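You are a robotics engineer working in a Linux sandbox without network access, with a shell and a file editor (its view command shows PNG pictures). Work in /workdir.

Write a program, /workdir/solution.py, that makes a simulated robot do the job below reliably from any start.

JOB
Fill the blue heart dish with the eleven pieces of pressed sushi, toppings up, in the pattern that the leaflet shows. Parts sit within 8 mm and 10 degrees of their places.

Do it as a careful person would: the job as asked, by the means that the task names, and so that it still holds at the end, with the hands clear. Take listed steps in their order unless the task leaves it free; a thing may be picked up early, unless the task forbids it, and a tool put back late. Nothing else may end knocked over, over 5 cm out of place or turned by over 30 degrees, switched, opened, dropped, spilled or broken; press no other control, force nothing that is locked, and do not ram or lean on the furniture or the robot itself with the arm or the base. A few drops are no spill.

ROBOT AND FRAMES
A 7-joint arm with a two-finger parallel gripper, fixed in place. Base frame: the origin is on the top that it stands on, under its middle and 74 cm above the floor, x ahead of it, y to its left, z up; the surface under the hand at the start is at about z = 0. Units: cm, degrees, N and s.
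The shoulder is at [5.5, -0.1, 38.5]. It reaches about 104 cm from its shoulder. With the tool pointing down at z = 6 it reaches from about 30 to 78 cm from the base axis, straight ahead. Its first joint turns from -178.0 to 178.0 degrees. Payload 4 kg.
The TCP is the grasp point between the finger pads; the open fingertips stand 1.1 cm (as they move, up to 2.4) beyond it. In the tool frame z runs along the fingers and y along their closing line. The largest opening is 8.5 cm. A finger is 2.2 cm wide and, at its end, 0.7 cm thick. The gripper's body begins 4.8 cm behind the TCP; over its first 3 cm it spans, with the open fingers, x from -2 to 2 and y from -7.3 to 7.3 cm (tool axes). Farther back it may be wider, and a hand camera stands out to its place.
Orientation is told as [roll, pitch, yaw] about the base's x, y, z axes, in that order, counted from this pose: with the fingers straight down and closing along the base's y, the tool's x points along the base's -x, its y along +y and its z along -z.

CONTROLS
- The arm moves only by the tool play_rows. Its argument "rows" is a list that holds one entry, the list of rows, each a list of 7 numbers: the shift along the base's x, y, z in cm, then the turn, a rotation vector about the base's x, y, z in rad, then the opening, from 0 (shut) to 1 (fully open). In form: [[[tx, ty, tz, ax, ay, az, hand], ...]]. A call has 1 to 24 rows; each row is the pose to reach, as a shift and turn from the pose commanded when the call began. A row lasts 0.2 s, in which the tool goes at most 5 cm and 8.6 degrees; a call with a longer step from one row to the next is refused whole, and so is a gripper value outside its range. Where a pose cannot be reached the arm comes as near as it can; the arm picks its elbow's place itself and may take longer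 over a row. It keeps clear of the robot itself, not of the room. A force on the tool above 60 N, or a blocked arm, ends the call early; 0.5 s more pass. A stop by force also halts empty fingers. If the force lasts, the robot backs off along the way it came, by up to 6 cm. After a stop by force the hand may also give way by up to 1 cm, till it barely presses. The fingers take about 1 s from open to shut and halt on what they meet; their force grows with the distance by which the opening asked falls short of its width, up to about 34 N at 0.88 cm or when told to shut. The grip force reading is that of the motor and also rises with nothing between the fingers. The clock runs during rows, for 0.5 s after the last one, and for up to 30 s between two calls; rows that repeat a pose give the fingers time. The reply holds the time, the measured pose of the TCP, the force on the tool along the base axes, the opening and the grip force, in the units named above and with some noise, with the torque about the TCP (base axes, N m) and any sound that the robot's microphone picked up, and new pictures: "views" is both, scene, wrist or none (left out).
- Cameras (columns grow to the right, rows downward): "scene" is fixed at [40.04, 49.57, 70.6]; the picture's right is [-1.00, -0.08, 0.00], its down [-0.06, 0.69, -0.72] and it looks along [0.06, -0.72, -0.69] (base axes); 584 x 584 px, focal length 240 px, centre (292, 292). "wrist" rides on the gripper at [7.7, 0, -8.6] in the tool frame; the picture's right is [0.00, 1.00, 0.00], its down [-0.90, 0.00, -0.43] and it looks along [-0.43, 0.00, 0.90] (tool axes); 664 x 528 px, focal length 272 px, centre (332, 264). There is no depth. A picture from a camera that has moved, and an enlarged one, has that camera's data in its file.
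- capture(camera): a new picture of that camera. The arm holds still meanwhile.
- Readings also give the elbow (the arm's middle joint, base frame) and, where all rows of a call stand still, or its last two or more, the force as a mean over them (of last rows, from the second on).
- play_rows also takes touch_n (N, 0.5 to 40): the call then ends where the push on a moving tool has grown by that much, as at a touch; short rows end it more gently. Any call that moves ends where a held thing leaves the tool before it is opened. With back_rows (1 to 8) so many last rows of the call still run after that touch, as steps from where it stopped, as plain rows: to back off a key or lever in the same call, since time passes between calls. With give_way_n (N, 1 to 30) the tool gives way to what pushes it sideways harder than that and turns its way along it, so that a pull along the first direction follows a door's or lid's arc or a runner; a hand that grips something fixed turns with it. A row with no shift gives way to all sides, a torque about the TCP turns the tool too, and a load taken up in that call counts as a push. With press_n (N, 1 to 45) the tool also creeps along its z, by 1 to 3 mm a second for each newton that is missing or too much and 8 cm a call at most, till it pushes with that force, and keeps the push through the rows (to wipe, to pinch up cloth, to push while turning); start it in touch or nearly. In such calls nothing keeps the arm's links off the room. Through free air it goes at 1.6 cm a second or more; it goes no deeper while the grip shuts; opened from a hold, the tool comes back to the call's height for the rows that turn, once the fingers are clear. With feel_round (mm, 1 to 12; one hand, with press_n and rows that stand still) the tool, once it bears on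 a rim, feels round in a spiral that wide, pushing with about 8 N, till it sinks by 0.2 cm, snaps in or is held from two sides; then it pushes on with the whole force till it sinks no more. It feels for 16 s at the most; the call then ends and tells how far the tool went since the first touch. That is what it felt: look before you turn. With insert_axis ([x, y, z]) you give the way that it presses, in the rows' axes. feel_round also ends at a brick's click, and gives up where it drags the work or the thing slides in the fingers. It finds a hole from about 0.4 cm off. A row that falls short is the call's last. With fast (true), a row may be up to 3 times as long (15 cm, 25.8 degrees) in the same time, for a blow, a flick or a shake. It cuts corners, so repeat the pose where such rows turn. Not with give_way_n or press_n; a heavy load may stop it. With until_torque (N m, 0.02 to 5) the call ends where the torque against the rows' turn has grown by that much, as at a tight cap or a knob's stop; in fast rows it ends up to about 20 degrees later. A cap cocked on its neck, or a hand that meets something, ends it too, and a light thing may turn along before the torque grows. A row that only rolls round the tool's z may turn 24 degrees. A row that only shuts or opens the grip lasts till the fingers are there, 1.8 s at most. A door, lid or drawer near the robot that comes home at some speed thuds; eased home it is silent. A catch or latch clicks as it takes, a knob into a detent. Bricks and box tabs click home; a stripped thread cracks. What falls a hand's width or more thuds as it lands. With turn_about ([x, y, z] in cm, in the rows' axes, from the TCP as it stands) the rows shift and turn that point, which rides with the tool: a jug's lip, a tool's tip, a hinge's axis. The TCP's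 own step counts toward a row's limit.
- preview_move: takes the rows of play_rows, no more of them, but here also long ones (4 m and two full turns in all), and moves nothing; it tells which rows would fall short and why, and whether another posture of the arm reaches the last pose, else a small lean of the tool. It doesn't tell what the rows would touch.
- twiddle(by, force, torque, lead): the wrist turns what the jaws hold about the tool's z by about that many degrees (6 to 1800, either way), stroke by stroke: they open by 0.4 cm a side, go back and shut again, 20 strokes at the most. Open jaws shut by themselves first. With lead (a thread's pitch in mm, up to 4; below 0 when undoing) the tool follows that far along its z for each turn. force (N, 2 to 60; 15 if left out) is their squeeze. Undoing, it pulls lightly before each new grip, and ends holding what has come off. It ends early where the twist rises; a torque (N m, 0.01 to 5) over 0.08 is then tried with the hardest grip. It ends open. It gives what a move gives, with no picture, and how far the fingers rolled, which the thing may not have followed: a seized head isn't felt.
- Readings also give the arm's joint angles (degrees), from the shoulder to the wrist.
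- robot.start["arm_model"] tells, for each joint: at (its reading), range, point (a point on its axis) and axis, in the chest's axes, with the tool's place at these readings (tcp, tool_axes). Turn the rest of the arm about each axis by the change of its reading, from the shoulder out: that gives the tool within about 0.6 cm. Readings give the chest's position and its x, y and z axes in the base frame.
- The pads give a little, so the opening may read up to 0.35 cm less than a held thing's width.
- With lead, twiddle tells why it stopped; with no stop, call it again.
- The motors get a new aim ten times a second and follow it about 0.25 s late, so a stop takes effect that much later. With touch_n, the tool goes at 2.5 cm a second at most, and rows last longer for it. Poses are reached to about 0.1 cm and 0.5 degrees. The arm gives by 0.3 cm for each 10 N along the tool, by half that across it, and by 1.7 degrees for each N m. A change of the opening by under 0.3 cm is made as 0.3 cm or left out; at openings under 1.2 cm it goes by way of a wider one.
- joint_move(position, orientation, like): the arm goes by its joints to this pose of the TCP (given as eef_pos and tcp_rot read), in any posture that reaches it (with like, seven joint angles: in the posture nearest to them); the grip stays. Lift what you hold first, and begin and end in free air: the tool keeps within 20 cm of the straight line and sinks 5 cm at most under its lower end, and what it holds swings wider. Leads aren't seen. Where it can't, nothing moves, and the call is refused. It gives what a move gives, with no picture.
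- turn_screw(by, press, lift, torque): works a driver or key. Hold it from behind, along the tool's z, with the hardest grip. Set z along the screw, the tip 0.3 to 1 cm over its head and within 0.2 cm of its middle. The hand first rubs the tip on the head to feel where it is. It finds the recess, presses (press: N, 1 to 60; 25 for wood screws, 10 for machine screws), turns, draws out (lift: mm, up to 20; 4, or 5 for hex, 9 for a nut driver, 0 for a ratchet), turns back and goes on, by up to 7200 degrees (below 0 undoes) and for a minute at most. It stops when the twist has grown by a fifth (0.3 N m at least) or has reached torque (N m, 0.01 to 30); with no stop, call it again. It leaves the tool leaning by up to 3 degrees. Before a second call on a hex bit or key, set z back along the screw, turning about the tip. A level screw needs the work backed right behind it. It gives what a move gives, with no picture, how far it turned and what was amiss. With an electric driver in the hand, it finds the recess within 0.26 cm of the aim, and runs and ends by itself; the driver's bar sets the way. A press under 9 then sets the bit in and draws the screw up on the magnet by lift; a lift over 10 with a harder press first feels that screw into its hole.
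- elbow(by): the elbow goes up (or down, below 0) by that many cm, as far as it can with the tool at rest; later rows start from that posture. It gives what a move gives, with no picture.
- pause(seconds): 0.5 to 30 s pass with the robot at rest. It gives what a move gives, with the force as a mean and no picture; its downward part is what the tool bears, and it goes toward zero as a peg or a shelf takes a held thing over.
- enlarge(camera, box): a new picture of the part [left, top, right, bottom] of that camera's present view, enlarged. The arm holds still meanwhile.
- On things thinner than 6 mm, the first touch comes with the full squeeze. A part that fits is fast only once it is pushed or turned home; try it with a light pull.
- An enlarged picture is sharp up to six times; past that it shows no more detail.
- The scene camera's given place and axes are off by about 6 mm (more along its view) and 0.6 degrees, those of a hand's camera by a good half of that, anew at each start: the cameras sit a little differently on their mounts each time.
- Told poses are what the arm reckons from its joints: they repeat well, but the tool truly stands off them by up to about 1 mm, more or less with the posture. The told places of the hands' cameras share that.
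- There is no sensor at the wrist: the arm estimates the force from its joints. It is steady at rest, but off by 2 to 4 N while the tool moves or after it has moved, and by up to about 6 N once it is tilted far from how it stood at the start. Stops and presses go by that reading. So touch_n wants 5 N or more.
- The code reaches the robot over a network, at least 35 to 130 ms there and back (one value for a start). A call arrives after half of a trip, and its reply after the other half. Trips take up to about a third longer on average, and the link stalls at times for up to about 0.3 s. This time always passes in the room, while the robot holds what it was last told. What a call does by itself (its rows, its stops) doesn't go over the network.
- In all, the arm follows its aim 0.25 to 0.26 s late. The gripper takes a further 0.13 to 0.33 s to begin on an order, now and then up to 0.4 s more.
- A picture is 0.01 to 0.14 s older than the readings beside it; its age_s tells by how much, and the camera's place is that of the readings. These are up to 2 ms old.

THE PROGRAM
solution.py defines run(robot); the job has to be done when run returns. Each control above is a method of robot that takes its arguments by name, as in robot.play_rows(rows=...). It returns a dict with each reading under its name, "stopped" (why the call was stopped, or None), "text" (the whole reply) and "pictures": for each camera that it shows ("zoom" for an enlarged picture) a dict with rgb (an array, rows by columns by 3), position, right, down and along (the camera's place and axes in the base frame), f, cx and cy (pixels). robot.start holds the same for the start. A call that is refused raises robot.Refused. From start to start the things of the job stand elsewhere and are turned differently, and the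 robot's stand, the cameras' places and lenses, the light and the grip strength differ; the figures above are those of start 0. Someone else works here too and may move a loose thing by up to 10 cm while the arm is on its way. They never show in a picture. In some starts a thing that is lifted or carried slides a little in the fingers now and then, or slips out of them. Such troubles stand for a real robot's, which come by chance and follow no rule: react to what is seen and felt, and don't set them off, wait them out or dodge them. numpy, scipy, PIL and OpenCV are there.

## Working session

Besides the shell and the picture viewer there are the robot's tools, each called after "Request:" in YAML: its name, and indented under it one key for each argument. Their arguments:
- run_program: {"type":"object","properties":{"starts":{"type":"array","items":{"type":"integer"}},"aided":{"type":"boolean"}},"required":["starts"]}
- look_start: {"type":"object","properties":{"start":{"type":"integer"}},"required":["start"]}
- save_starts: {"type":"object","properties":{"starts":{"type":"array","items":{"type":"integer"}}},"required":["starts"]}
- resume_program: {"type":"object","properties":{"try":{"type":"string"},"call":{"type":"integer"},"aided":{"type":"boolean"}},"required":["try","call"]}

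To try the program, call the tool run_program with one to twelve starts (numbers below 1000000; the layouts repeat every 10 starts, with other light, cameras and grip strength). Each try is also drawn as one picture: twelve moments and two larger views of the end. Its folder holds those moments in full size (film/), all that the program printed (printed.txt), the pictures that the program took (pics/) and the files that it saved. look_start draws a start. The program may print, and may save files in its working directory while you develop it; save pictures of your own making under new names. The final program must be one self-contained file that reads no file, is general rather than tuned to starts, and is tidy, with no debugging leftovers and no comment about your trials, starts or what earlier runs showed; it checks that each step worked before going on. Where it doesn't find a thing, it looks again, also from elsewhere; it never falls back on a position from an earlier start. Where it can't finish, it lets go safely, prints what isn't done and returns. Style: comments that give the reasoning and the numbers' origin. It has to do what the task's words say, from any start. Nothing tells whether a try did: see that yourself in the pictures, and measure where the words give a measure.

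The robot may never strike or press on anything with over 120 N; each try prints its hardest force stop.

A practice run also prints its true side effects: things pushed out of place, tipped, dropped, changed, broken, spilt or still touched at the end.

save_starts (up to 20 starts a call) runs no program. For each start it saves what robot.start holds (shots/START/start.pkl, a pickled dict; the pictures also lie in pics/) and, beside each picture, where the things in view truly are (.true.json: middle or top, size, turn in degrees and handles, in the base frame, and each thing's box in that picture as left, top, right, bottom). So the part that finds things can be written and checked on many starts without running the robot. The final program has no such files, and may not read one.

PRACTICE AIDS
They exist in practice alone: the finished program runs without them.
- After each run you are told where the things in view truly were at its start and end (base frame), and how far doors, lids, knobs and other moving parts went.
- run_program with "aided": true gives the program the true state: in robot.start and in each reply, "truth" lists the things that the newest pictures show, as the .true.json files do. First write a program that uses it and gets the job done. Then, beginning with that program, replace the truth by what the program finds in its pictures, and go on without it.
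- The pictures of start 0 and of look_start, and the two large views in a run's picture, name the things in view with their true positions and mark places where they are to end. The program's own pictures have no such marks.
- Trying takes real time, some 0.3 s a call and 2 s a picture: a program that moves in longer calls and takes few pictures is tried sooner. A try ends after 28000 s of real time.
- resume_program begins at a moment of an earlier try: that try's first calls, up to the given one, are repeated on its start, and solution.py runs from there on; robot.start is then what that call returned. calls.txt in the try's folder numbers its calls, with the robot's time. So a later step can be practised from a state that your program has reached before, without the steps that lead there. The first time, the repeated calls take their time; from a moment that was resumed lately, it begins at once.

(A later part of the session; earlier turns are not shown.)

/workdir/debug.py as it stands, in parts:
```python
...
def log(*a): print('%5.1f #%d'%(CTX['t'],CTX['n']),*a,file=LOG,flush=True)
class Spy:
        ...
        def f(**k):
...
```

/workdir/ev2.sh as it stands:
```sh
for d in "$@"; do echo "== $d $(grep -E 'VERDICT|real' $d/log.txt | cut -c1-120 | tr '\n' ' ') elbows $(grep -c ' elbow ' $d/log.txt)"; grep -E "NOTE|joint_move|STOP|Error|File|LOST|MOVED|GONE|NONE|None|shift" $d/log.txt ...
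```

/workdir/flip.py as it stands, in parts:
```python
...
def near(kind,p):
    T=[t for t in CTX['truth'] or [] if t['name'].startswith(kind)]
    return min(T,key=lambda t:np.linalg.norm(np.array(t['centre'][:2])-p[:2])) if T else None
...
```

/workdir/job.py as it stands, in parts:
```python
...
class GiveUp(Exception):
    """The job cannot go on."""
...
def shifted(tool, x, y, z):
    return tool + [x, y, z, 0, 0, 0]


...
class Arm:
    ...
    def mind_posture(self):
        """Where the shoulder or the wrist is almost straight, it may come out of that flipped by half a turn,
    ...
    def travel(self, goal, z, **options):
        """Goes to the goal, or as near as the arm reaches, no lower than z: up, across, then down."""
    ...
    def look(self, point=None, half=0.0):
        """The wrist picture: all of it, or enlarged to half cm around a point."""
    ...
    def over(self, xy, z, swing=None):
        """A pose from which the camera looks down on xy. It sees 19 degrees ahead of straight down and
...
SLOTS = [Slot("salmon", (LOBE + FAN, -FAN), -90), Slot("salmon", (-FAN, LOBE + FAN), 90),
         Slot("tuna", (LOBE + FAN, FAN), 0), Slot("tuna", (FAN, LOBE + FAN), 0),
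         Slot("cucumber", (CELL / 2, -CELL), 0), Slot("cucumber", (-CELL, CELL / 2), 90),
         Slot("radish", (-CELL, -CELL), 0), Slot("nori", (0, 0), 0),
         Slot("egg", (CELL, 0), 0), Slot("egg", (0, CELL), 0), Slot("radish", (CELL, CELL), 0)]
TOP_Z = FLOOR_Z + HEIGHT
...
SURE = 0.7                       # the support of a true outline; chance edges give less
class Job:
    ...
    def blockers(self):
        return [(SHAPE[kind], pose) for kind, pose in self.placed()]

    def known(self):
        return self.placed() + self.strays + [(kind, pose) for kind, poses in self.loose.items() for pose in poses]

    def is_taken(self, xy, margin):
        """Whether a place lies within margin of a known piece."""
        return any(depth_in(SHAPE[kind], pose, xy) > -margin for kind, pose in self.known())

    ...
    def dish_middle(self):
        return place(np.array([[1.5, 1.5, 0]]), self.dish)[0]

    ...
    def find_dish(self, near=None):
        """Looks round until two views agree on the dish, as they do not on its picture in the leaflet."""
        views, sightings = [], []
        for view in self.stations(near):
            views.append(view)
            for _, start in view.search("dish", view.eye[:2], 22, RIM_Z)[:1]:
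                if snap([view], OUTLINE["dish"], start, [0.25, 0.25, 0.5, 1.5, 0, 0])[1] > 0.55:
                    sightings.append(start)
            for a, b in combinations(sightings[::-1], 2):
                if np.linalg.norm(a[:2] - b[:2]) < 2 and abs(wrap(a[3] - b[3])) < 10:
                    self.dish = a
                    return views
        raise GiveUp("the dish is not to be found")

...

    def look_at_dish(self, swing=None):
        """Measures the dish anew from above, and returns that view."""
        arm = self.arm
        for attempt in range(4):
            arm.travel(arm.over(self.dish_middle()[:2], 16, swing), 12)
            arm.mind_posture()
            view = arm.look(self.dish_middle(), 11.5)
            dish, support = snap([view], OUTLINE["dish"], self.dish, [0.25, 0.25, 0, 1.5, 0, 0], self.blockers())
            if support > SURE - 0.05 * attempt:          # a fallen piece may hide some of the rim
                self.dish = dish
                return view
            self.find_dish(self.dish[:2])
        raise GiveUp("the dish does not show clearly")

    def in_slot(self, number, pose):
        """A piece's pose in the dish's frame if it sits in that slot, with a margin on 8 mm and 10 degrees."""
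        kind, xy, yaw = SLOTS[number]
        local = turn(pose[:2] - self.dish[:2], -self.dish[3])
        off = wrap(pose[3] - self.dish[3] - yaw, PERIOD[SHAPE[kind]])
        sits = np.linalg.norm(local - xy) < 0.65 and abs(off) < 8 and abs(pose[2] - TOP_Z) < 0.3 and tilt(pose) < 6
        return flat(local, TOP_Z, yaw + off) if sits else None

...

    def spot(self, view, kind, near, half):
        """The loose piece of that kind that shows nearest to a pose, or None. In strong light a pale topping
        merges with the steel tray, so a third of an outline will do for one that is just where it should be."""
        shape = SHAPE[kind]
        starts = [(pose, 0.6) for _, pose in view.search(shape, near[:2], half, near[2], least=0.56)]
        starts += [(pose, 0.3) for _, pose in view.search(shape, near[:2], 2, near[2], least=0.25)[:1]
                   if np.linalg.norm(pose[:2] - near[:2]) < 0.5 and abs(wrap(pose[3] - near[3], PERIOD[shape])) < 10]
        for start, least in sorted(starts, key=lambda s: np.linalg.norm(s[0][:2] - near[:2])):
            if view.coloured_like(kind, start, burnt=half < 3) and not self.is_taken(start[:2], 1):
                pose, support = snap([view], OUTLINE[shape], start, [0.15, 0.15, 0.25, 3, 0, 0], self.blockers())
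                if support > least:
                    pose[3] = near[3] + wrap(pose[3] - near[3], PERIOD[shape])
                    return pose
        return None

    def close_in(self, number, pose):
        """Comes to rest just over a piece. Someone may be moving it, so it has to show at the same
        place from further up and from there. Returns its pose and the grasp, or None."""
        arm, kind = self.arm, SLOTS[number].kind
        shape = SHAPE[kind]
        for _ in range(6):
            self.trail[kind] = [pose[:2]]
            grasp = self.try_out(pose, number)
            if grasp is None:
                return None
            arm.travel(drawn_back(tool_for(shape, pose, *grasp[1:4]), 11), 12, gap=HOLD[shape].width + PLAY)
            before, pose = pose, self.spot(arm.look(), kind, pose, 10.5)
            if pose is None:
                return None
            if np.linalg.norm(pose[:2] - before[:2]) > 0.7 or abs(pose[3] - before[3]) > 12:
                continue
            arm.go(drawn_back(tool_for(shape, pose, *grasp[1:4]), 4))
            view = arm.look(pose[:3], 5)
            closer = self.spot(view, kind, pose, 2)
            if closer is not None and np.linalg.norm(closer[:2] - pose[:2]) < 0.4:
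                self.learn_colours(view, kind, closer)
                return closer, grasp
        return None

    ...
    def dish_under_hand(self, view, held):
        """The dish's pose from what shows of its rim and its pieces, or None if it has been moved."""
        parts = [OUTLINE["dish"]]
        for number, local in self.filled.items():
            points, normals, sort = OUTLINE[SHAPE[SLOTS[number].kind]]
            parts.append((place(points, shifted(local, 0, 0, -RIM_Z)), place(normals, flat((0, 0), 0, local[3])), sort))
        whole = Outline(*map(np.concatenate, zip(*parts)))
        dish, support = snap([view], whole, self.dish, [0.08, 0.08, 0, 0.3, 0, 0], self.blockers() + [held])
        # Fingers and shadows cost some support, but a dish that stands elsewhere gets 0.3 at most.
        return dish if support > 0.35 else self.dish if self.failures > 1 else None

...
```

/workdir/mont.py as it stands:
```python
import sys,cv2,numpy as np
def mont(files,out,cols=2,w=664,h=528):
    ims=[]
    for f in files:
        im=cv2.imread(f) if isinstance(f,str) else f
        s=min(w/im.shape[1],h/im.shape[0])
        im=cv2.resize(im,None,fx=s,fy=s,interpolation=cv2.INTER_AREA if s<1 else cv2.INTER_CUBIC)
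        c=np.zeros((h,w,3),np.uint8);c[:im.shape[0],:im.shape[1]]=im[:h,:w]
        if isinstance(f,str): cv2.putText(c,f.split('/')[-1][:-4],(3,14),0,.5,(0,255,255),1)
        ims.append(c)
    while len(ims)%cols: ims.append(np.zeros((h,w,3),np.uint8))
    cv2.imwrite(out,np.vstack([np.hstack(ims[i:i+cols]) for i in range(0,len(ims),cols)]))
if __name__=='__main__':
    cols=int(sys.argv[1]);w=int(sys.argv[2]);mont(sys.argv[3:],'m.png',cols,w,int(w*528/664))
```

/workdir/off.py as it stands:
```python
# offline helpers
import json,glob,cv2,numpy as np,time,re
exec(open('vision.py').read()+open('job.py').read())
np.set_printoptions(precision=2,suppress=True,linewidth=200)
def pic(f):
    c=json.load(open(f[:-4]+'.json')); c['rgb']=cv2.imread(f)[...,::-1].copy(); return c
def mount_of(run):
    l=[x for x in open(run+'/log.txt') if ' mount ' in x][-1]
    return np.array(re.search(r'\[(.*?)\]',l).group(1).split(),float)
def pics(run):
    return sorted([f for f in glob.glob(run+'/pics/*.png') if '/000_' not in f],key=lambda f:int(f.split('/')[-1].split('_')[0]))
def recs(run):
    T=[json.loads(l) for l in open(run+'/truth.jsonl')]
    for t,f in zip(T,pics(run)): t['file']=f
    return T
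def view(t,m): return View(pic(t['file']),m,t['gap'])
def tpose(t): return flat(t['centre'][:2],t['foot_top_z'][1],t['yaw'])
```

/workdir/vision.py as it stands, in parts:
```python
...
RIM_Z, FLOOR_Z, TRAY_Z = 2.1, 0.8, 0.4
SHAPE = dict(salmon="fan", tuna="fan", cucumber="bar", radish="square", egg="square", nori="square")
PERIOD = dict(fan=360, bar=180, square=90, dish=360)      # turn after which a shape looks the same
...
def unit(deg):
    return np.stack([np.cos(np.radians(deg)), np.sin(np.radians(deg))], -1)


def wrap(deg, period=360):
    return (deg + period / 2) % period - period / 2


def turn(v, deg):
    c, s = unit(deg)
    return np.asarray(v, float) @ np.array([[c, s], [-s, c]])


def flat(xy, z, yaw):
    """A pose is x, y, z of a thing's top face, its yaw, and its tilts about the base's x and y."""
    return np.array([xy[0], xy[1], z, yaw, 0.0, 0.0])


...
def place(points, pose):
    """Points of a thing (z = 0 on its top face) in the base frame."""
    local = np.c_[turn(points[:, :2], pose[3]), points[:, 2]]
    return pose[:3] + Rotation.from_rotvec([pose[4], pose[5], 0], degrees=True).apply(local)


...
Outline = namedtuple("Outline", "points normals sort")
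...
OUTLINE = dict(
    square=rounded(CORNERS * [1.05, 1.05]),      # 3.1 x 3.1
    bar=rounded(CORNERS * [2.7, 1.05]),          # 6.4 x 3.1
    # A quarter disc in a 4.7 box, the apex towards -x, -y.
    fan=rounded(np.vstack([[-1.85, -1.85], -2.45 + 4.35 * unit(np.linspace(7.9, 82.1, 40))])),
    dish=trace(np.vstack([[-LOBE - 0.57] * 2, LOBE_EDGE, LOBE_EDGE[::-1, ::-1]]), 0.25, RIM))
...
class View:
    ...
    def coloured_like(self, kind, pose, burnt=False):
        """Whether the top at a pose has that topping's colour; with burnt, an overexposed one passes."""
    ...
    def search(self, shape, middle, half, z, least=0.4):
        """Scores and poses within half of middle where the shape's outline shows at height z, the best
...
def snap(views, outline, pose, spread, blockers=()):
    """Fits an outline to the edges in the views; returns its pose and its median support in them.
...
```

```bash
cd /workdir && python3 - <<'E'
s=open('job.py').read()
def rep(a,b):
    global s
    assert s.count(a)==1,(s.count(a),a)
    s=s.replace(a,b)
rep('''            for _, start in view.search("dish", view.eye[:2], 22, RIM_Z)[:1]:
                if snap([view], OUTLINE["dish"], start, [0.25, 0.25, 0.5, 1.5, 0, 0])[1] > 0.55:
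''','''            # A full dish shows little blue and scores only some 0.3, so its rim has to fit all the better.
            for score, start in view.search("dish", view.eye[:2], 22, RIM_Z, least=0.25)[:1]:
                if snap([view], OUTLINE["dish"], start, [0.25, 0.25, 0.5, 1.5, 0, 0])[1] > max(0.55, 1 - score):
''')
rep('''        """Measures the dish anew from above, and returns that view."""''',
    '''        """Measures the dish anew from above, by its pieces too if glare hides the rim, and returns that view."""''')
rep('''            dish, support = snap([view], OUTLINE["dish"], self.dish, [0.25, 0.25, 0, 1.5, 0, 0], self.blockers())
            if support > SURE - 0.05 * attempt:          # a fallen piece may hide some of the rim
                self.dish = dish
                return view
''','''            for outline in (OUTLINE["dish"], self.rim_and_pieces()):
                dish, support = snap([view], outline, self.dish, [0.25, 0.25, 0, 1.5, 0, 0], self.blockers())
                if support > SURE - 0.05 * attempt:      # a fallen piece may hide some of the rim
                    self.dish = dish
                    return view
''')
rep('''        parts = [OUTLINE["dish"]]
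        for number, local in self.filled.items():
            points, normals, sort = OUTLINE[SHAPE[SLOTS[number].kind]]
            parts.append((place(points, shifted(local, 0, 0, -RIM_Z)), place(normals, flat((0, 0), 0, local[3])), sort))
        whole = Outline(*map(np.concatenate, zip(*parts)))
        dish, support = snap([view], whole, self.dish, [0.08, 0.08, 0, 0.3, 0, 0], self.blockers() + [held])
''','''        spread = [0.08, 0.08, 0, 0.3, 0, 0]
        dish, support = snap([view], self.rim_and_pieces(), self.dish, spread, self.blockers() + [held])
''')
rep('''    def known(self):
''','''    def rim_and_pieces(self):
        """The dish's outline together with those of the pieces in it."""
        parts = [OUTLINE["dish"]]
        for number, local in self.filled.items():
            points, normals, sort = OUTLINE[SHAPE[SLOTS[number].kind]]
            parts.append((place(points, shifted(local, 0, 0, -RIM_Z)), place(normals, flat((0, 0), 0, local[3])), sort))
        return Outline(*map(np.concatenate, zip(*parts)))

    def known(self):
''')
a=s[s.index('    def spot(self'):s.index('    def close_in(self')]
b='''    def spot(self, view, kind, near, half):
        """The loose piece of that kind that shows nearest to a pose, or None. Strong light burns a pale topping
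        out and merges it with the steel tray, so a third of an outline will do for one just where it should be."""
        shape = SHAPE[kind]
        starts = [(pose, False) for _, pose in view.search(shape, near[:2], half, near[2], least=0.56)]
        starts += [(pose, True) for _, pose in view.search(shape, near[:2], 2, near[2], least=0.25)[:1]
                   if np.linalg.norm(pose[:2] - near[:2]) < 0.6 and abs(wrap(pose[3] - near[3], PERIOD[shape])) < 10]
        for start, expected in sorted(starts, key=lambda s: np.linalg.norm(s[0][:2] - near[:2])):
            if view.coloured_like(kind, start, burnt=expected) and not self.is_taken(start[:2], 1):
                pose, support = snap([view], OUTLINE[shape], start, [0.15, 0.15, 0.25, 3, 0, 0], self.blockers())
                if support > (0.3 if expected else 0.6):
                    pose[3] = near[3] + wrap(pose[3] - near[3], PERIOD[shape])
                    return pose
        return None

'''
s=s.replace(a,b)
open('job.py','w').write(s)
E
cat > t37.py <<'E'
exec(open('off.py').read())
Arm=lambda r:None
for R in ['runs/051_start200','runs/051_start340','runs/051_start333']:
    T=recs(R); mount=mount_of(R); j=Job(None)
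    if '200' in R:
        t=[t for t in T if t['n']==124][0]; print(j.spot(view(t,mount),'salmon',flat((7.6,-23.3),2.7,-60),10.5))
    t=[t for t in T if t['tag']=='look_at_dish'][-1]; v=view(t,mount)
    d=[x for x in t['truth'] if x['name']=='heart dish'][0]
    o=np.array(d['centre'][:2])-7.68*unit(d['yaw']+90); u=d['yaw']+45
    dish=flat(o+turn([4.95,4.95],u),2.1,u)
    for k in (10,6,2):
        j.dish=dish; j.filled={i:flat(SLOTS[i].xy,TOP_Z,SLOTS[i].yaw) for i in range(k)}
        out=[]
        for off in ([0,0,0,0],[1.5,0,0,0],[3.3*unit(u)[0],3.3*unit(u)[1],0,0],[2,3,0,10],[-1,-1,0,0]):
            j.dish=dish+[*off,0,0]
            r=[snap([v],ol,j.dish,[.25,.25,0,1.5,0,0],j.blockers()) for ol in (OUTLINE['dish'],j.rim_and_pieces())]
            out.append('%.2f/%.2f(%.2f)'%(r[0][1],r[1][1],np.linalg.norm((r[1][0]-dish)[:2])))
        print(R,k,*out)
E
python3 t37.py; grep -B2 -A4 "2 NONE" runs/051_start3{10,29,40}/log.txt | cut -c15-170
```

```text
[  7.69 -23.36   2.94 -57.94   0.     0.  ]
runs/051_start200 10 0.65/0.49(0.06) 0.18/0.25(1.54) 0.20/0.27(3.22) 0.06/0.16(3.58) 0.16/0.20(0.97)
runs/051_start200 6 0.65/0.44(0.16) 0.18/0.25(1.44) 0.19/0.22(3.21) 0.06/0.15(3.78) 0.16/0.19(0.99)
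runs/051_start200 2 0.65/0.44(0.06) 0.17/0.16(1.49) 0.18/0.14(3.50) 0.10/0.11(3.56) 0.15/0.10(1.15)
runs/051_start340 10 0.90/0.54(0.04) 0.28/0.32(1.20) 0.27/0.27(3.30) 0.13/0.16(3.90) 0.11/0.23(1.43)
runs/051_start340 6 0.90/0.58(0.05) 0.28/0.29(1.20) 0.27/0.27(3.24) 0.13/0.14(3.84) 0.11/0.20(1.43)
runs/051_start340 2 0.90/0.67(0.05) 0.27/0.25(1.19) 0.27/0.20(3.54) 0.11/0.11(3.60) 0.11/0.20(1.51)
runs/051_start333 10 0.90/0.55(0.10) 0.28/0.31(1.01) 0.26/0.28(3.40) 0.08/0.16(3.72) 0.17/0.25(1.47)
runs/051_start333 6 0.90/0.57(0.09) 0.28/0.29(1.00) 0.26/0.27(3.21) 0.08/0.13(3.69) 0.16/0.26(1.06)
runs/051_start333 2 0.90/0.67(0.13) 0.28/0.24(1.19) 0.26/0.22(3.47) 0.08/0.09(3.61) 0.14/0.16(0.85)
310/log.txt-146.7 #102 inspect q 92 85 89 94 NEW 2 [ 0.07 -0.13 -3.28] err [ 0.03 -0.05 -0.   -0.24] tilt 0
310/log.txt-146.7 #102 fill  last q0.91
310/log.txt:151.2 #107 spot tuna 2 NONE []
310/log.txt-152.9 #110 spot tuna d [-4.91 -2.23 -0.03] q0.93 err [-0.07 -0.2  -0.18  0.1 ] tilt 0
310/log.txt-156.3 #115 spot tuna d [ 0.01 -0.01  0.1 ] q0.94 err [-0.01 -0.13 -0.08  0.36] tilt 0
310/log.txt-156.3 #115 close_in 3 [ 42.99  13.07   2.62 321.36] [  1.06 135.     0.     1.35   0.  ]
310/log.txt-162.4 #120 pick True [42.14 12.98  3.46 96.36  0.    0.  ] gap 4.40 -> 4.39 0.6 N

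329/log.txt-308.5 #260 inspect q 89 89 90 93 93 89 87 91 77 83 82 NEW 9 [ 0.09 -0.01 -0.14] err [-0.12  0.1  -0.   -0.  ] tilt 0
329/log.txt-308.5 #260 fill  last q0.90
329/log.txt:315.1 #265 spot radish 2 NONE []
329/log.txt-317.0 #268 spot radish 10.5 NONE []
329/log.txt-317.0 #268 close_in 10 None
329/log.txt-317.0 #268 fill  last q0.87
329/log.txt-333.6 #280 NOTE locate [ 16.84 -23.14   2.7 ] merit 0.84 tilt 2 radish [16.7, -22.9, 1.6] err [-0.22  0.13 -0.1 ] tilt 0

340/log.txt- 59.1 #27 survey {'salmon': [[7.8, -23.5, 2.7], [51.4, -3.1, 2.7]], 'tuna': [[10.6, -42.1, 2.7], [47.7, 15.3, 2.7]], 'cucumber': [[45.8, 3.4, 2.
340/log.txt- 68.9 #30 spot salmon d [-0.03 -0.03 -0.03] q0.80 err [-0.1   0.12 -0.03 -0.09] tilt 0
340/log.txt: 70.5 #32 spot salmon 2 NONE []
340/log.txt- 72.1 #35 spot salmon d [4.14 3.95 0.03] q0.77 err [-0.06  0.07 -0.   -0.02] tilt 0
340/log.txt- 73.8 #38 spot salmon d [-0.02  0.01 -0.01] q0.74 err [-0.08  0.08 -0.01  0.43] tilt 0
340/log.txt- 75.3 #40 spot salmon d [-0.1  -0.04 -0.01] q0.87 err [-0.18  0.04 -0.02  0.01] tilt 0
340/log.txt- 75.3 #40 close_in 0 [ 55.42   0.84   2.68 238.01] [  0.  135.    0.    1.6   0. ]
```

```bash
cd /workdir && python3 - <<'E'
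s=open('job.py').read()
def rep(a,b):
    global s
    assert s.count(a)==1,(s.count(a),a)
    s=s.replace(a,b)
a=s[s.index('    def look_at_dish(self'):s.index('    def in_slot(self')]
rep(a,'''    def look_at_dish(self, first_swing=None):
        """Measures the dish anew from above, and returns that view."""
        arm = self.arm
        for swing in (first_swing, -70, 70, 0):
            arm.travel(arm.over(self.dish_middle()[:2], 16, swing), 12)
            arm.mind_posture()
            view = arm.look(self.dish_middle(), 11.5)
            dish, support = snap([view], OUTLINE["dish"], self.dish, [0.25, 0.25, 0, 1.5, 0, 0], self.blockers())
            if support > 0.55:           # glare or a fallen piece may hide a third of the rim
                self.dish = dish
                return view
            self.find_dish(self.dish[:2])
        raise GiveUp("the dish does not show clearly")

''')
a=s[s.index('    def rim_and_pieces(self'):s.index('    def known(self')]
rep(a,'')
rep('''        spread = [0.08, 0.08, 0, 0.3, 0, 0]
        dish, support = snap([view], self.rim_and_pieces(), self.dish, spread, self.blockers() + [held])
''','''        parts = [OUTLINE["dish"]]
        for number, local in self.filled.items():
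            points, normals, sort = OUTLINE[SHAPE[SLOTS[number].kind]]
            parts.append((place(points, shifted(local, 0, 0, -RIM_Z)), place(normals, flat((0, 0), 0, local[3])), sort))
        whole = Outline(*map(np.concatenate, zip(*parts)))
        dish, support = snap([view], whole, self.dish, [0.08, 0.08, 0, 0.3, 0, 0], self.blockers() + [held])
''')
open('job.py','w').write(s)
E
grep -n "SURE" job.py; cat > t38.py <<'E'
exec(open('off.py').read())
Arm=lambda r:None
rng=np.random.default_rng(1)
for R in ['runs/051_start200','runs/051_start340','runs/051_start333']:
  T=recs(R); mount=mount_of(R); j=Job(None); L=[t for t in T if t['tag']=='look_at_dish']
  for t,k in ((L[0],0),(L[-1],10)):
    v=view(t,mount); d=[x for x in t['truth'] if x['name']=='heart dish'][0]
    o=np.array(d['centre'][:2])-7.68*unit(d['yaw']+90); u=d['yaw']+45
    dish=flat(o+turn([4.95,4.95],u),2.1,u); j.filled={i:flat(SLOTS[i].xy,TOP_Z,SLOTS[i].yaw) for i in range(k)}
    j.dish=dish; ref=snap([v],OUTLINE['dish'],dish,[.25,.25,0,1.5,0,0],j.blockers())[0]; bad=[]
    for _ in range(60):
        j.dish=dish+[*rng.normal(0,.8,2),0,rng.normal(0,5),0,0]
        p,s=snap([v],OUTLINE['dish'],j.dish,[.25,.25,0,1.5,0,0],j.blockers())
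        e=np.linalg.norm((p-ref)[:2])+abs(p[3]-ref[3])*.12
        if e>.15: bad.append((round(s,2),round(e,2)))
    print(R,k,len(bad),np.array(sorted(bad)[::-1][:5]).tolist())
E
python3 t38.py
```

```text
306:SURE = 0.7                       # the support of a true outline; chance edges give less
477:                if local is not None and support > SURE and view.coloured_like(kind, pose, burnt=True):
runs/051_start200 0 38 [[0.56, 0.54], [0.56, 0.46], [0.56, 0.32], [0.56, 0.31], [0.55, 0.34]]
runs/051_start200 10 47 [[0.47, 0.8], [0.46, 0.81], [0.45, 0.39], [0.44, 0.42], [0.43, 0.37]]
runs/051_start340 0 48 [[0.56, 0.52], [0.56, 0.51], [0.56, 0.48], [0.54, 0.4], [0.48, 0.89]]
runs/051_start340 10 47 [[0.48, 0.45], [0.43, 0.54], [0.41, 1.5], [0.4, 1.1], [0.4, 1.09]]
runs/051_start333 0 51 [[0.58, 0.37], [0.57, 0.45], [0.56, 0.52], [0.56, 0.5], [0.56, 0.49]]
runs/051_start333 10 44 [[0.53, 0.52], [0.49, 0.58], [0.48, 0.58], [0.46, 2.11], [0.46, 1.01]]
```

```bash
cd /workdir && python3 - <<'E'
s=open('job.py').read()
a="if support > 0.55:           # glare"
assert a in s
s=s.replace(a,"if support > 0.62:           # glare")
open('job.py','w').write(s)
E
cat > bump.py <<'E'

# ---- dev: pretend that the dish was moved once it holds 5 and 9 pieces (the belief is shifted)
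_fl=Job.fill; DONE=set()
def fl(s):
    k=len(s.filled)
    if k in (5,9) and k not in DONE:
        DONE.add(k); s.dish=s.dish+[*(np.random.default_rng().uniform(1,2.5)*unit(np.random.default_rng().uniform(0,360))),0,4,0,0]; log('NOTE BUMP',s.dish)
    _fl(s)
Job.fill=fl
E
cat vision.py job.py debug.py bump.py > solution.py; python3 -c "import ast;ast.parse(open('solution.py').read())"
```

```text
(no output)
```

Request:
run_program:
  starts: [200,345,321,311]
  aided: true

```text
start 200: the program ran to its end; ended at 794 s after 514 calls; force stops 0; side effects: none; picture: runs/052_start200/film.png
truly, at the start (base frame, cm): heart dish middle [31.1, -9.9, 1.1], turned -120.0 degrees; salmon sushi fan middle [51.5, -3.2, 1.6], turned -125.0 degrees; salmon sushi fan middle [7.8, -23.4, 1.6], turned -58.0 degrees; tuna sushi fan middle [10.5, -42.2, 1.6], turned -138.0 degrees; tuna sushi fan middle [47.8, 15.4, 1.6], turned -40.0 degrees; cucumber sushi bar middle [46.0, 3.5, 1.6], turned -131.0 degrees; cucumber sushi bar middle [1.1, -31.6, 1.6], turned -52.0 degrees; radish sushi square middle [58.8, 4.4, 1.6], turned -127.0 degrees; radish sushi square middle [18.2, -35.2, 1.6], turned -144.0 degrees; egg sushi square middle [40.1, 8.4, 1.6], turned -145.0 degrees; egg sushi square middle [12.5, -29.7, 1.6], turned -126.0 degrees; nori sushi square middle [53.5, 10.2, 1.6], turned -132.0 degrees; steel sushi tray middle [49.4, 6.4, 0.7], turned -135.0 degrees; napkin middle [61.3, 24.3, 2.3], its own corners [[60.8, 22.6, 0.1], [68.9, 19.0, 0.2], [58.5, 29.8, 5.3], [57.8, 34.1, 0.1]], 15% lying open; sushi heart leaflet middle [47.1, -32.4, 13.3], turned -136.0 degrees
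truly, at the end (base frame, cm): heart dish middle [31.0, -9.9, 1.1], turned -120.0 degrees; salmon sushi fan middle [30.1, -17.6, 2.0], turned -164.0 degrees; salmon sushi fan middle [36.8, -5.1, 2.0], turned 16.0 degrees; tuna sushi fan middle [38.5, -10.1, 2.0], turned -74.0 degrees; tuna sushi fan middle [34.9, -16.1, 2.0], turned -75.0 degrees; cucumber sushi bar middle [31.2, -5.9, 2.0], turned -164.0 degrees; cucumber sushi bar middle [27.7, -12.1, 2.0], turned -75.0 degrees; radish sushi square middle [34.6, -12.0, 2.0], turned -75.0 degrees; radish sushi square middle [26.3, -7.2, 2.0], turned -76.0 degrees; egg sushi square middle [31.3, -12.8, 2.0], turned -165.0 degrees; egg sushi square middle [33.5, -8.8, 2.0], turned -75.0 degrees; nori sushi square middle [30.4, -9.6, 2.0], turned -165.0 degrees; steel sushi tray middle [49.4, 6.4, 0.7], turned -135.0 degrees; sushi heart leaflet middle [47.1, -32.4, 13.3], turned -136.0 degrees; brown sushi tray middle [9.0, -32.6, 0.7], turned -138.0 degrees; napkin middle [61.3, 24.3, 2.3], its own corners [[60.8, 22.6, 0.1], [68.9, 19.0, 0.2], [58.5, 29.8, 5.3], [57.8, 34.1, 0.1]], 15% lying open
All eleven pieces are in place.

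start 345: the program ran to its end; ended at 536 s after 410 calls; force stops 0; side effects: none; picture: runs/052_start345/film.png
truly, at the start (base frame, cm): heart dish middle [35.1, -8.5, 1.1], turned -131.0 degrees; salmon sushi fan middle [56.3, 4.2, 1.6], turned -128.0 degrees; salmon sushi fan middle [16.2, -15.7, 1.6], turned -56.0 degrees; tuna sushi fan middle [19.6, -34.4, 1.6], turned -136.0 degrees; tuna sushi fan middle [53.6, 22.9, 1.6], turned -43.0 degrees; cucumber sushi bar middle [51.2, 11.1, 1.6], turned -134.0 degrees; cucumber sushi bar middle [9.8, -24.2, 1.6], turned -50.0 degrees; radish sushi square middle [64.0, 11.4, 1.6], turned -130.0 degrees; radish sushi square middle [27.0, -27.1, 1.6], turned -142.0 degrees; egg sushi square middle [45.6, 16.3, 1.6], turned -148.0 degrees; egg sushi square middle [21.1, -21.9, 1.6], turned -124.0 degrees; nori sushi square middle [59.0, 17.4, 1.6], turned -135.0 degrees; steel sushi tray middle [54.8, 13.9, 0.7], turned -138.0 degrees; sushi heart leaflet middle [55.1, -22.5, 13.3], turned -135.0 degrees; napkin middle [68.4, 31.4, 2.3], its own corners [[67.9, 29.7, 0.1], [76.0, 26.1, 0.2], [65.6, 36.9, 5.3], [64.8, 41.1, 0.1]], 15% lying open
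truly, at the end (base frame, cm): heart dish middle [35.1, -8.5, 1.1], turned -131.0 degrees; salmon sushi fan middle [32.5, -15.7, 2.0], turned -176.0 degrees; salmon sushi fan middle [41.8, -5.1, 2.0], turned 4.0 degrees; tuna sushi fan middle [42.2, -10.1, 2.0], turned -85.0 degrees; tuna sushi fan middle [37.6, -15.3, 2.0], turned -86.0 degrees; cucumber sushi bar middle [36.0, -4.6, 2.0], turned -176.0 degrees; cucumber sushi bar middle [31.4, -10.0, 2.0], turned -86.0 degrees; radish sushi square middle [31.0, -5.1, 2.0], turned -176.0 degrees; radish sushi square middle [38.2, -11.0, 2.0], turned -84.0 degrees; egg sushi square middle [37.9, -7.7, 2.0], turned -176.0 degrees; egg sushi square middle [34.8, -11.3, 2.0], turned -86.0 degrees; nori sushi square middle [34.6, -8.0, 2.0], turned -178.0 degrees; brown sushi tray middle [17.7, -24.8, 0.7], turned -136.0 degrees; sushi heart leaflet middle [55.1, -22.5, 13.3], turned -135.0 degrees; steel sushi tray middle [54.8, 13.9, 0.7], turned -138.0 degrees
All eleven pieces are in place.

start 321: the program ran to its end; ended at 643 s after 452 calls; force stops 0; side effects: none; picture: runs/052_start321/film.png
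truly, at the start (base frame, cm): heart dish middle [34.6, 1.5, 1.1], turned -138.0 degrees; salmon sushi fan middle [57.3, 5.2, 1.6], turned -126.0 degrees; salmon sushi fan middle [13.6, -16.1, 1.6], turned -49.0 degrees; tuna sushi fan middle [19.0, -34.3, 1.6], turned -129.0 degrees; tuna sushi fan middle [53.8, 23.8, 1.6], turned -41.0 degrees; cucumber sushi bar middle [51.9, 11.9, 1.6], turned -132.0 degrees; cucumber sushi bar middle [8.1, -25.2, 1.6], turned -43.0 degrees; radish sushi square middle [64.6, 12.7, 1.6], turned -128.0 degrees; radish sushi square middle [25.6, -26.3, 1.6], turned -135.0 degrees; egg sushi square middle [46.0, 16.9, 1.6], turned -146.0 degrees; egg sushi square middle [19.2, -21.7, 1.6], turned -117.0 degrees; nori sushi square middle [59.4, 18.5, 1.6], turned -133.0 degrees; sushi heart leaflet middle [57.8, -20.7, 13.3], turned -135.0 degrees; brown sushi tray middle [16.1, -25.0, 0.7], turned -129.0 degrees
truly, at the end (base frame, cm): heart dish middle [34.6, 1.5, 1.1], turned -138.0 degrees; salmon sushi fan middle [31.5, -5.3, 2.0], turned 178.0 degrees; salmon sushi fan middle [41.8, 4.2, 2.0], turned -2.0 degrees; tuna sushi fan middle [36.4, -5.6, 2.0], turned -92.0 degrees; tuna sushi fan middle [41.6, -0.8, 2.0], turned -93.0 degrees; cucumber sushi bar middle [36.1, 5.2, 2.0], turned 177.0 degrees; cucumber sushi bar middle [30.8, 0.4, 2.0], turned 88.0 degrees; radish sushi square middle [37.4, -1.5, 2.0], turned 179.0 degrees; radish sushi square middle [31.0, 5.5, 2.0], turned -93.0 degrees; egg sushi square middle [37.5, 1.8, 2.0], turned 177.0 degrees; egg sushi square middle [34.0, -1.2, 2.0], turned -93.0 degrees; nori sushi square middle [34.2, 2.0, 2.0], turned 179.0 degrees; steel sushi tray middle [55.3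, 14.8, 0.7], turned -136.0 degrees; brown sushi tray middle [16.1, -25.0, 0.7], turned -129.0 degrees; sushi heart leaflet middle [57.8, -20.7, 13.3], turned -135.0 degrees
All eleven pieces are in place.

start 311: the program ran to its end; ended at 175 s after 83 calls; force stops 0; side effects: none; picture: runs/052_start311/film.png
truly, at the start (base frame, cm): heart dish middle [34.6, 1.5, 1.1], turned -138.0 degrees; salmon sushi fan middle [57.3, 5.2, 1.6], turned -126.0 degrees; salmon sushi fan middle [13.6, -16.1, 1.6], turned -49.0 degrees; tuna sushi fan middle [19.0, -34.3, 1.6], turned -129.0 degrees; tuna sushi fan middle [53.8, 23.8, 1.6], turned -41.0 degrees; cucumber sushi bar middle [51.9, 11.9, 1.6], turned -132.0 degrees; cucumber sushi bar middle [8.1, -25.2, 1.6], turned -43.0 degrees; radish sushi square middle [64.6, 12.7, 1.6], turned -128.0 degrees; radish sushi square middle [25.6, -26.3, 1.6], turned -135.0 degrees; egg sushi square middle [46.0, 16.9, 1.6], turned -146.0 degrees; egg sushi square middle [19.2, -21.7, 1.6], turned -117.0 degrees; nori sushi square middle [59.4, 18.5, 1.6], turned -133.0 degrees; brown sushi tray middle [16.1, -25.0, 0.7], turned -129.0 degrees; sushi heart leaflet middle [57.8, -20.7, 13.3], turned -135.0 degrees
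truly, at the end (base frame, cm): heart dish middle [34.6, 1.5, 1.1], turned -138.0 degrees; salmon sushi fan middle [57.3, 5.2, 1.6], turned -126.0 degrees; salmon sushi fan middle [13.6, -16.1, 1.6], turned -49.0 degrees; tuna sushi fan middle [19.0, -34.3, 1.6], turned -129.0 degrees; tuna sushi fan middle [53.8, 23.8, 1.6], turned -41.0 degrees; cucumber sushi bar middle [51.9, 11.9, 1.6], turned -132.0 degrees; cucumber sushi bar middle [8.1, -25.2, 1.6], turned -43.0 degrees; radish sushi square middle [64.6, 12.7, 1.6], turned -128.0 degrees; radish sushi square middle [25.6, -26.3, 1.6], turned -135.0 degrees; egg sushi square middle [46.0, 16.9, 1.6], turned -146.0 degrees; egg sushi square middle [19.2, -21.7, 1.6], turned -117.0 degrees; nori sushi square middle [59.4, 18.5, 1.6], turned -133.0 degrees; brown sushi tray middle [16.1, -25.0, 0.7], turned -129.0 degrees
Stopped: a salmon piece is not to be found
Not in place: salmon, salmon, tuna, tuna, cucumber, cucumber, radish, nori, egg, egg, radish
```

```bash
cd /workdir && cut -c1-330 runs/052_start311/log.txt | grep -v elbow | head -12; N=14 W=110 bash ev2.sh runs/052_start{200,345,321} | grep -v "left the tool"; P=runs/052_start311/pics; python3 mont.py 2 660 $(ls $P/*wrist.png | sort | sed -n '3p;6p')
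```

```text
 12.5 #8 find_dish [ 34.06   2.08   2.1  267.  ] 4 [0.04 0.77 0.92]
 30.7 #20 mount [-0.01  0.31 -0.3  -0.14  0.04  0.2 ] [ 34.15   2.13   2.1  267.3    0.     0.  ] 0.022 [0.88 0.97 0.91 0.95 0.96]
129.9 #56 survey {'salmon': [[13.5, -16.0, 2.7]], 'tuna': [[18.9, -34.2, 2.7], [53.6, 23.9, 2.7]], 'cucumber': [[8.1, -25.2, 2.7], [51.6, 12.1, 2.7]], 'radish': [[25.5, -26.2, 2.7]], 'egg': [[19.1, -21.6, 2.7], [45.8, 17.1, 2.7]], 'nori': [[59.2, 18.8, 2.7]]} (array([-0.61,  0.62,  0.5 ]), np.float64(-39.110300733862275))
175.1 #83 VERDICT FAIL BAD0(tilt0 z2.7) 207.7/134 BAD1(tilt0 z2.7) 156.8/-123 BAD2(tilt0 z2.7) 335.4/-36 BAD3(tilt0 z2.7) 275.7/52 BAD4(tilt0 z2.7) 240.0/-39 BAD5(tilt0 z2.7) 172.8/51 BAD6(tilt0 z2.7) 322.3/-42 BAD7(tilt0 z2.7) 301.6/-40 BAD8(tilt0 z2.7) 218.1/37 BAD9(tilt0 z2.7) 173.3/37 BAD10(tilt0 z2.7) 274.4/-42
175.1 #83 real 306 s [ 90.  40.  60. 140.  58.  72. 123.]
== runs/052_start200 794.0 #514 VERDICT ok 2.9/1 2.2/1 2.1/0 3.2/1 1.0/0 0.7/1 0.7/-1 0.4/0 0.6/0 1.4/0 1.8/0 794.0 #514 real 1523 s [105.  58.  67. 144. 148.  75. 111.]  elbows 2
146.9 #66 locate [ 52.82 -17.18 2.7 ] merit -0.12 tilt 90 salmon [51.5, -3.2, 1.6] err [ 1.7 -14.43 2.2 ] tilt
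177.2 #80 locate [ 42.73 -25.6 2.7 ] merit -0.36 tilt 90 salmon [51.5, -3.2, 1.6] err [ -8.93 -23.57 2.21] til
205.3 #94 locate [58.32 3.03 2.7 ] merit 0.53 tilt 7 radish [58.8, 4.4, 1.6] err [-0.16 -0. 0.04] tilt 0
360.5 #214 joint_move [ -33. 26. -23. 140. -148. -19. 94.] -> [-14. 23. 1. 141. -2. 16. -50.]
360.5 #215 BUMP [ 28.66 -10.56 2.1 288.97 0. 0. ]
376.1 #229 dish_under_hand MOVED [ 0.12 -0.04 -0.07] q0.21
376.1 #229 set_down [45.93 3.54 3.42 48.87 2. 0. ]
396.7 #241 fill failure 1 last q0.86
410.8 #253 locate [43.56 0.96 2.7 ] merit 0.60 tilt 2 cucumb [45.9, 3.6, 1.6] err [-0.07 0.05 0.03] tilt 0
545.2 #356 BUMP [ 28.97 -9. 2.1 289. 0. 0. ]
562.8 #370 dish_under_hand MOVED [-0.09 0. 0.1 ] q0.19
562.8 #370 set_down [ 12.49 -29.64 4.11 -35.89 0. 0. ]
585.5 #382 fill failure 1 last q0.93
604.3 #396 locate [ 11.35 -21.56 2.7 ] merit -0.43 tilt 31 egg su [12.5, -29.7, 1.6] err [-4.12 11.57 0.23] ti
== runs/052_start345 535.8 #410 VERDICT ok 1.8/0 0.1/0 0.6/0 1.3/1 0.7/0 0.5/0 1.3/0 0.6/-2 0.5/0 1.3/0 1.5/2 535.8 #410 real 1082 s [ 82.  63.  66. 143.  74.  75. 100.]  elbows 2
113.1 #78 spot tuna 2 NONE []
185.0 #151 BUMP [ 33.84 -6.53 2.1 278.28 0. 0. ]
200.8 #165 dish_under_hand MOVED [-0.03 -0. -0.03] q0.24
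200.8 #165 set_down [51.16 11.24 3.38 46.08 0. 0. ]
237.3 #185 fill failure 1 last q0.94
253.3 #198 locate [50. 9.8 2.7] merit 0.87 tilt 0 cucumb [51.2, 11.2, 1.6] err [0.11 0.19 0.02] tilt 0
364.0 #293 BUMP [ 35.67 -9.91 2.1 278.23 0. 0. ]
379.3 #307 dish_under_hand MOVED [-0.02 0.01 0. ] q0.14
379.3 #307 set_down [45.54 16.5 3.97 31.4 0. 0. ]
414.0 #325 fill failure 1 last q0.93
431.8 #338 locate [ 50.14 -16. 2.7 ] merit -0.33 tilt 90 tuna s [42.2, -10.1, 2.0] err [ 7.22 -8.67 2.39] tilt
451.6 #348 locate [ 53.79 -12.25 2.7 ] merit -0.24 tilt 90 tuna s [42.2, -10.1, 2.0] err [16.02 0.99 3.18] til
== runs/052_start321 643.2 #452 VERDICT ok 1.9/1 1.9/1 2.1/1 2.0/0 1.4/1 1.4/0 0.3/0 0.6/2 0.9/0 0.7/0 1.4/2 643.2 #452 real 1254 s [155.  64. 176. 144. 175.  85. 174.]  elbows 7
 87.6 #60 in_hand LOST [ 0.04 0.03 -0.22 1.41 0.02] q [0.3 0.3 0.29] 
 89.0 #62 fill failure 1 last q0.90
103.1 #74 locate [37.75 17.15 2.7 ] merit -0.59 tilt 90 egg su [46.0, 16.9, 1.6] err [-6.3 0.35 1.41] tilt 0
127.8 #84 locate [41.67 21.04 2.7 ] merit -0.62 tilt 90 egg su [46.0, 16.9, 1.6] err [-3.07 3.58 2.18] tilt 0
166.8 #100 locate [ 15.57 -10.98 2.7 ] merit 0.46 tilt 2 salmon [13.6, -16.1, 1.6] err [ 0.08 -0.08 0.06] tilt
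200.9 #108 relay pick True [ 12.74 -16.56 3.21 -92.73 15. 2.15] gap 4.40 -> 4.49 1.3 N
203.2 #110 set_down [ 10.39 -20.88 3.71 -106.67 15. 2.15]
222.4 #118 joint_move [155. -27. 147. 141. 42. 22. -71.] -> [ 1. 24. -6. 140. 8. 16. -39.]
240.1 #131 locate [ 10.35 -22.39 2.7 ] merit 0.81 tilt 1 salmon [11.4, -20.7, 1.6] err [ 0.02 -0.04 0.05] tilt
240.1 #131 measure_neighbours ['err [ 0.03 -0.04 0.1 0.06] tilt 0'] ['0.62']
354.6 #228 BUMP [ 34.86 -0.3 2.1 271.52 0. 0. ]
368.8 #242 dish_under_hand MOVED [-0.02 -0.02 -0.04] q0.06
```

View /workdir/m.png

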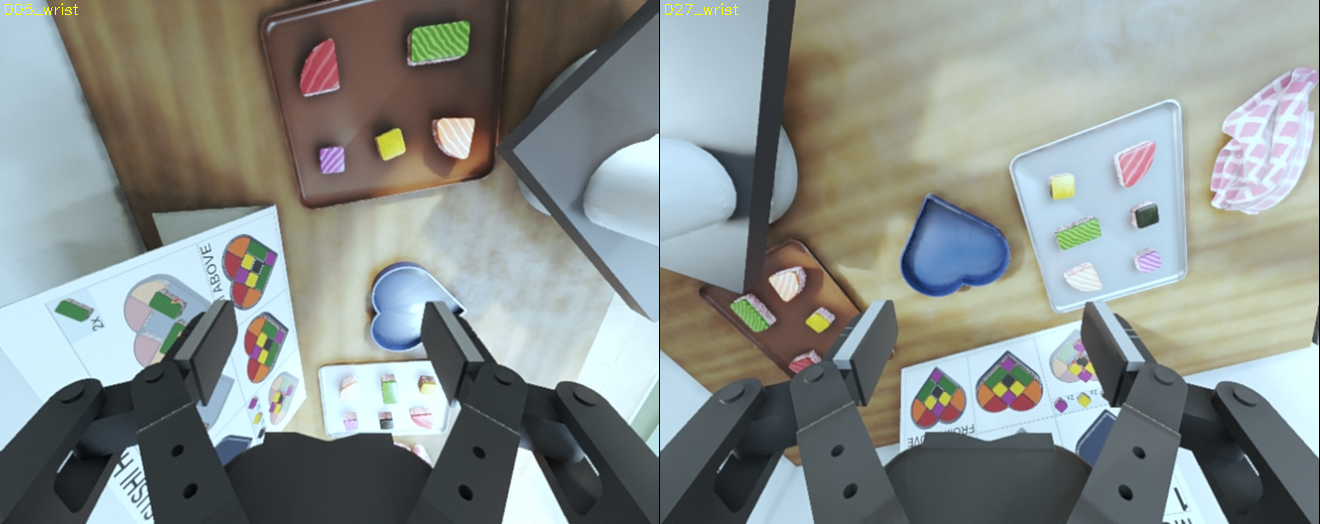

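```bash
cd /workdir && ls && wc -l vision.py job.py
```

```text
aided.py
an.py
armlib.py
base.py
build.sh
bump.py
cases.pkl
cols.pkl
data.py
debug.py
devlib.py
draw.py
drops.py
ev.sh
ev1.py
ev2.py
ev2.sh
ev3.py
ev4.py
ev5.py
ev6.sh
exp.py
exp2.py
flip.py
flip2.py
geo1.py
job.py
job_v1.py
job_v2.py
job_v3.py
job_v4.py
job_v5.py
job_v6.py
job_v7.py
m.png
m0.png
m1.png
m200.npy
mkcases.py
mont.py
mounts.pkl
off.py
pics
res136.py
runs
shots
slips.py
solution.py
solution_047.py
st.py
start0
stray.py
sumlog.sh
t1.py
t10.py
t11.py
t12.py
t13.py
t14.py
t14b.py
t15.py
t16.py
t17.py
t18.py
t18b.py
t19.py
t2.py
t20.py
t21.py
t22.py
t23.py
t24.py
t25.py
t26.py
t27.py
t28.py
t29.py
t3.py
t30.py
t31.py
t32.py
t33.py
t34.py
t35.py
t36.py
t37.py
t38.py
t4.py
t5.py
t6.py
t7.py
t8.py
t9.py
tall.py
tumble.py
vision.py
vision_v1.py
vision_v3.py
x.npy
  508 vision.py
  923 job.py
 1431 total
```

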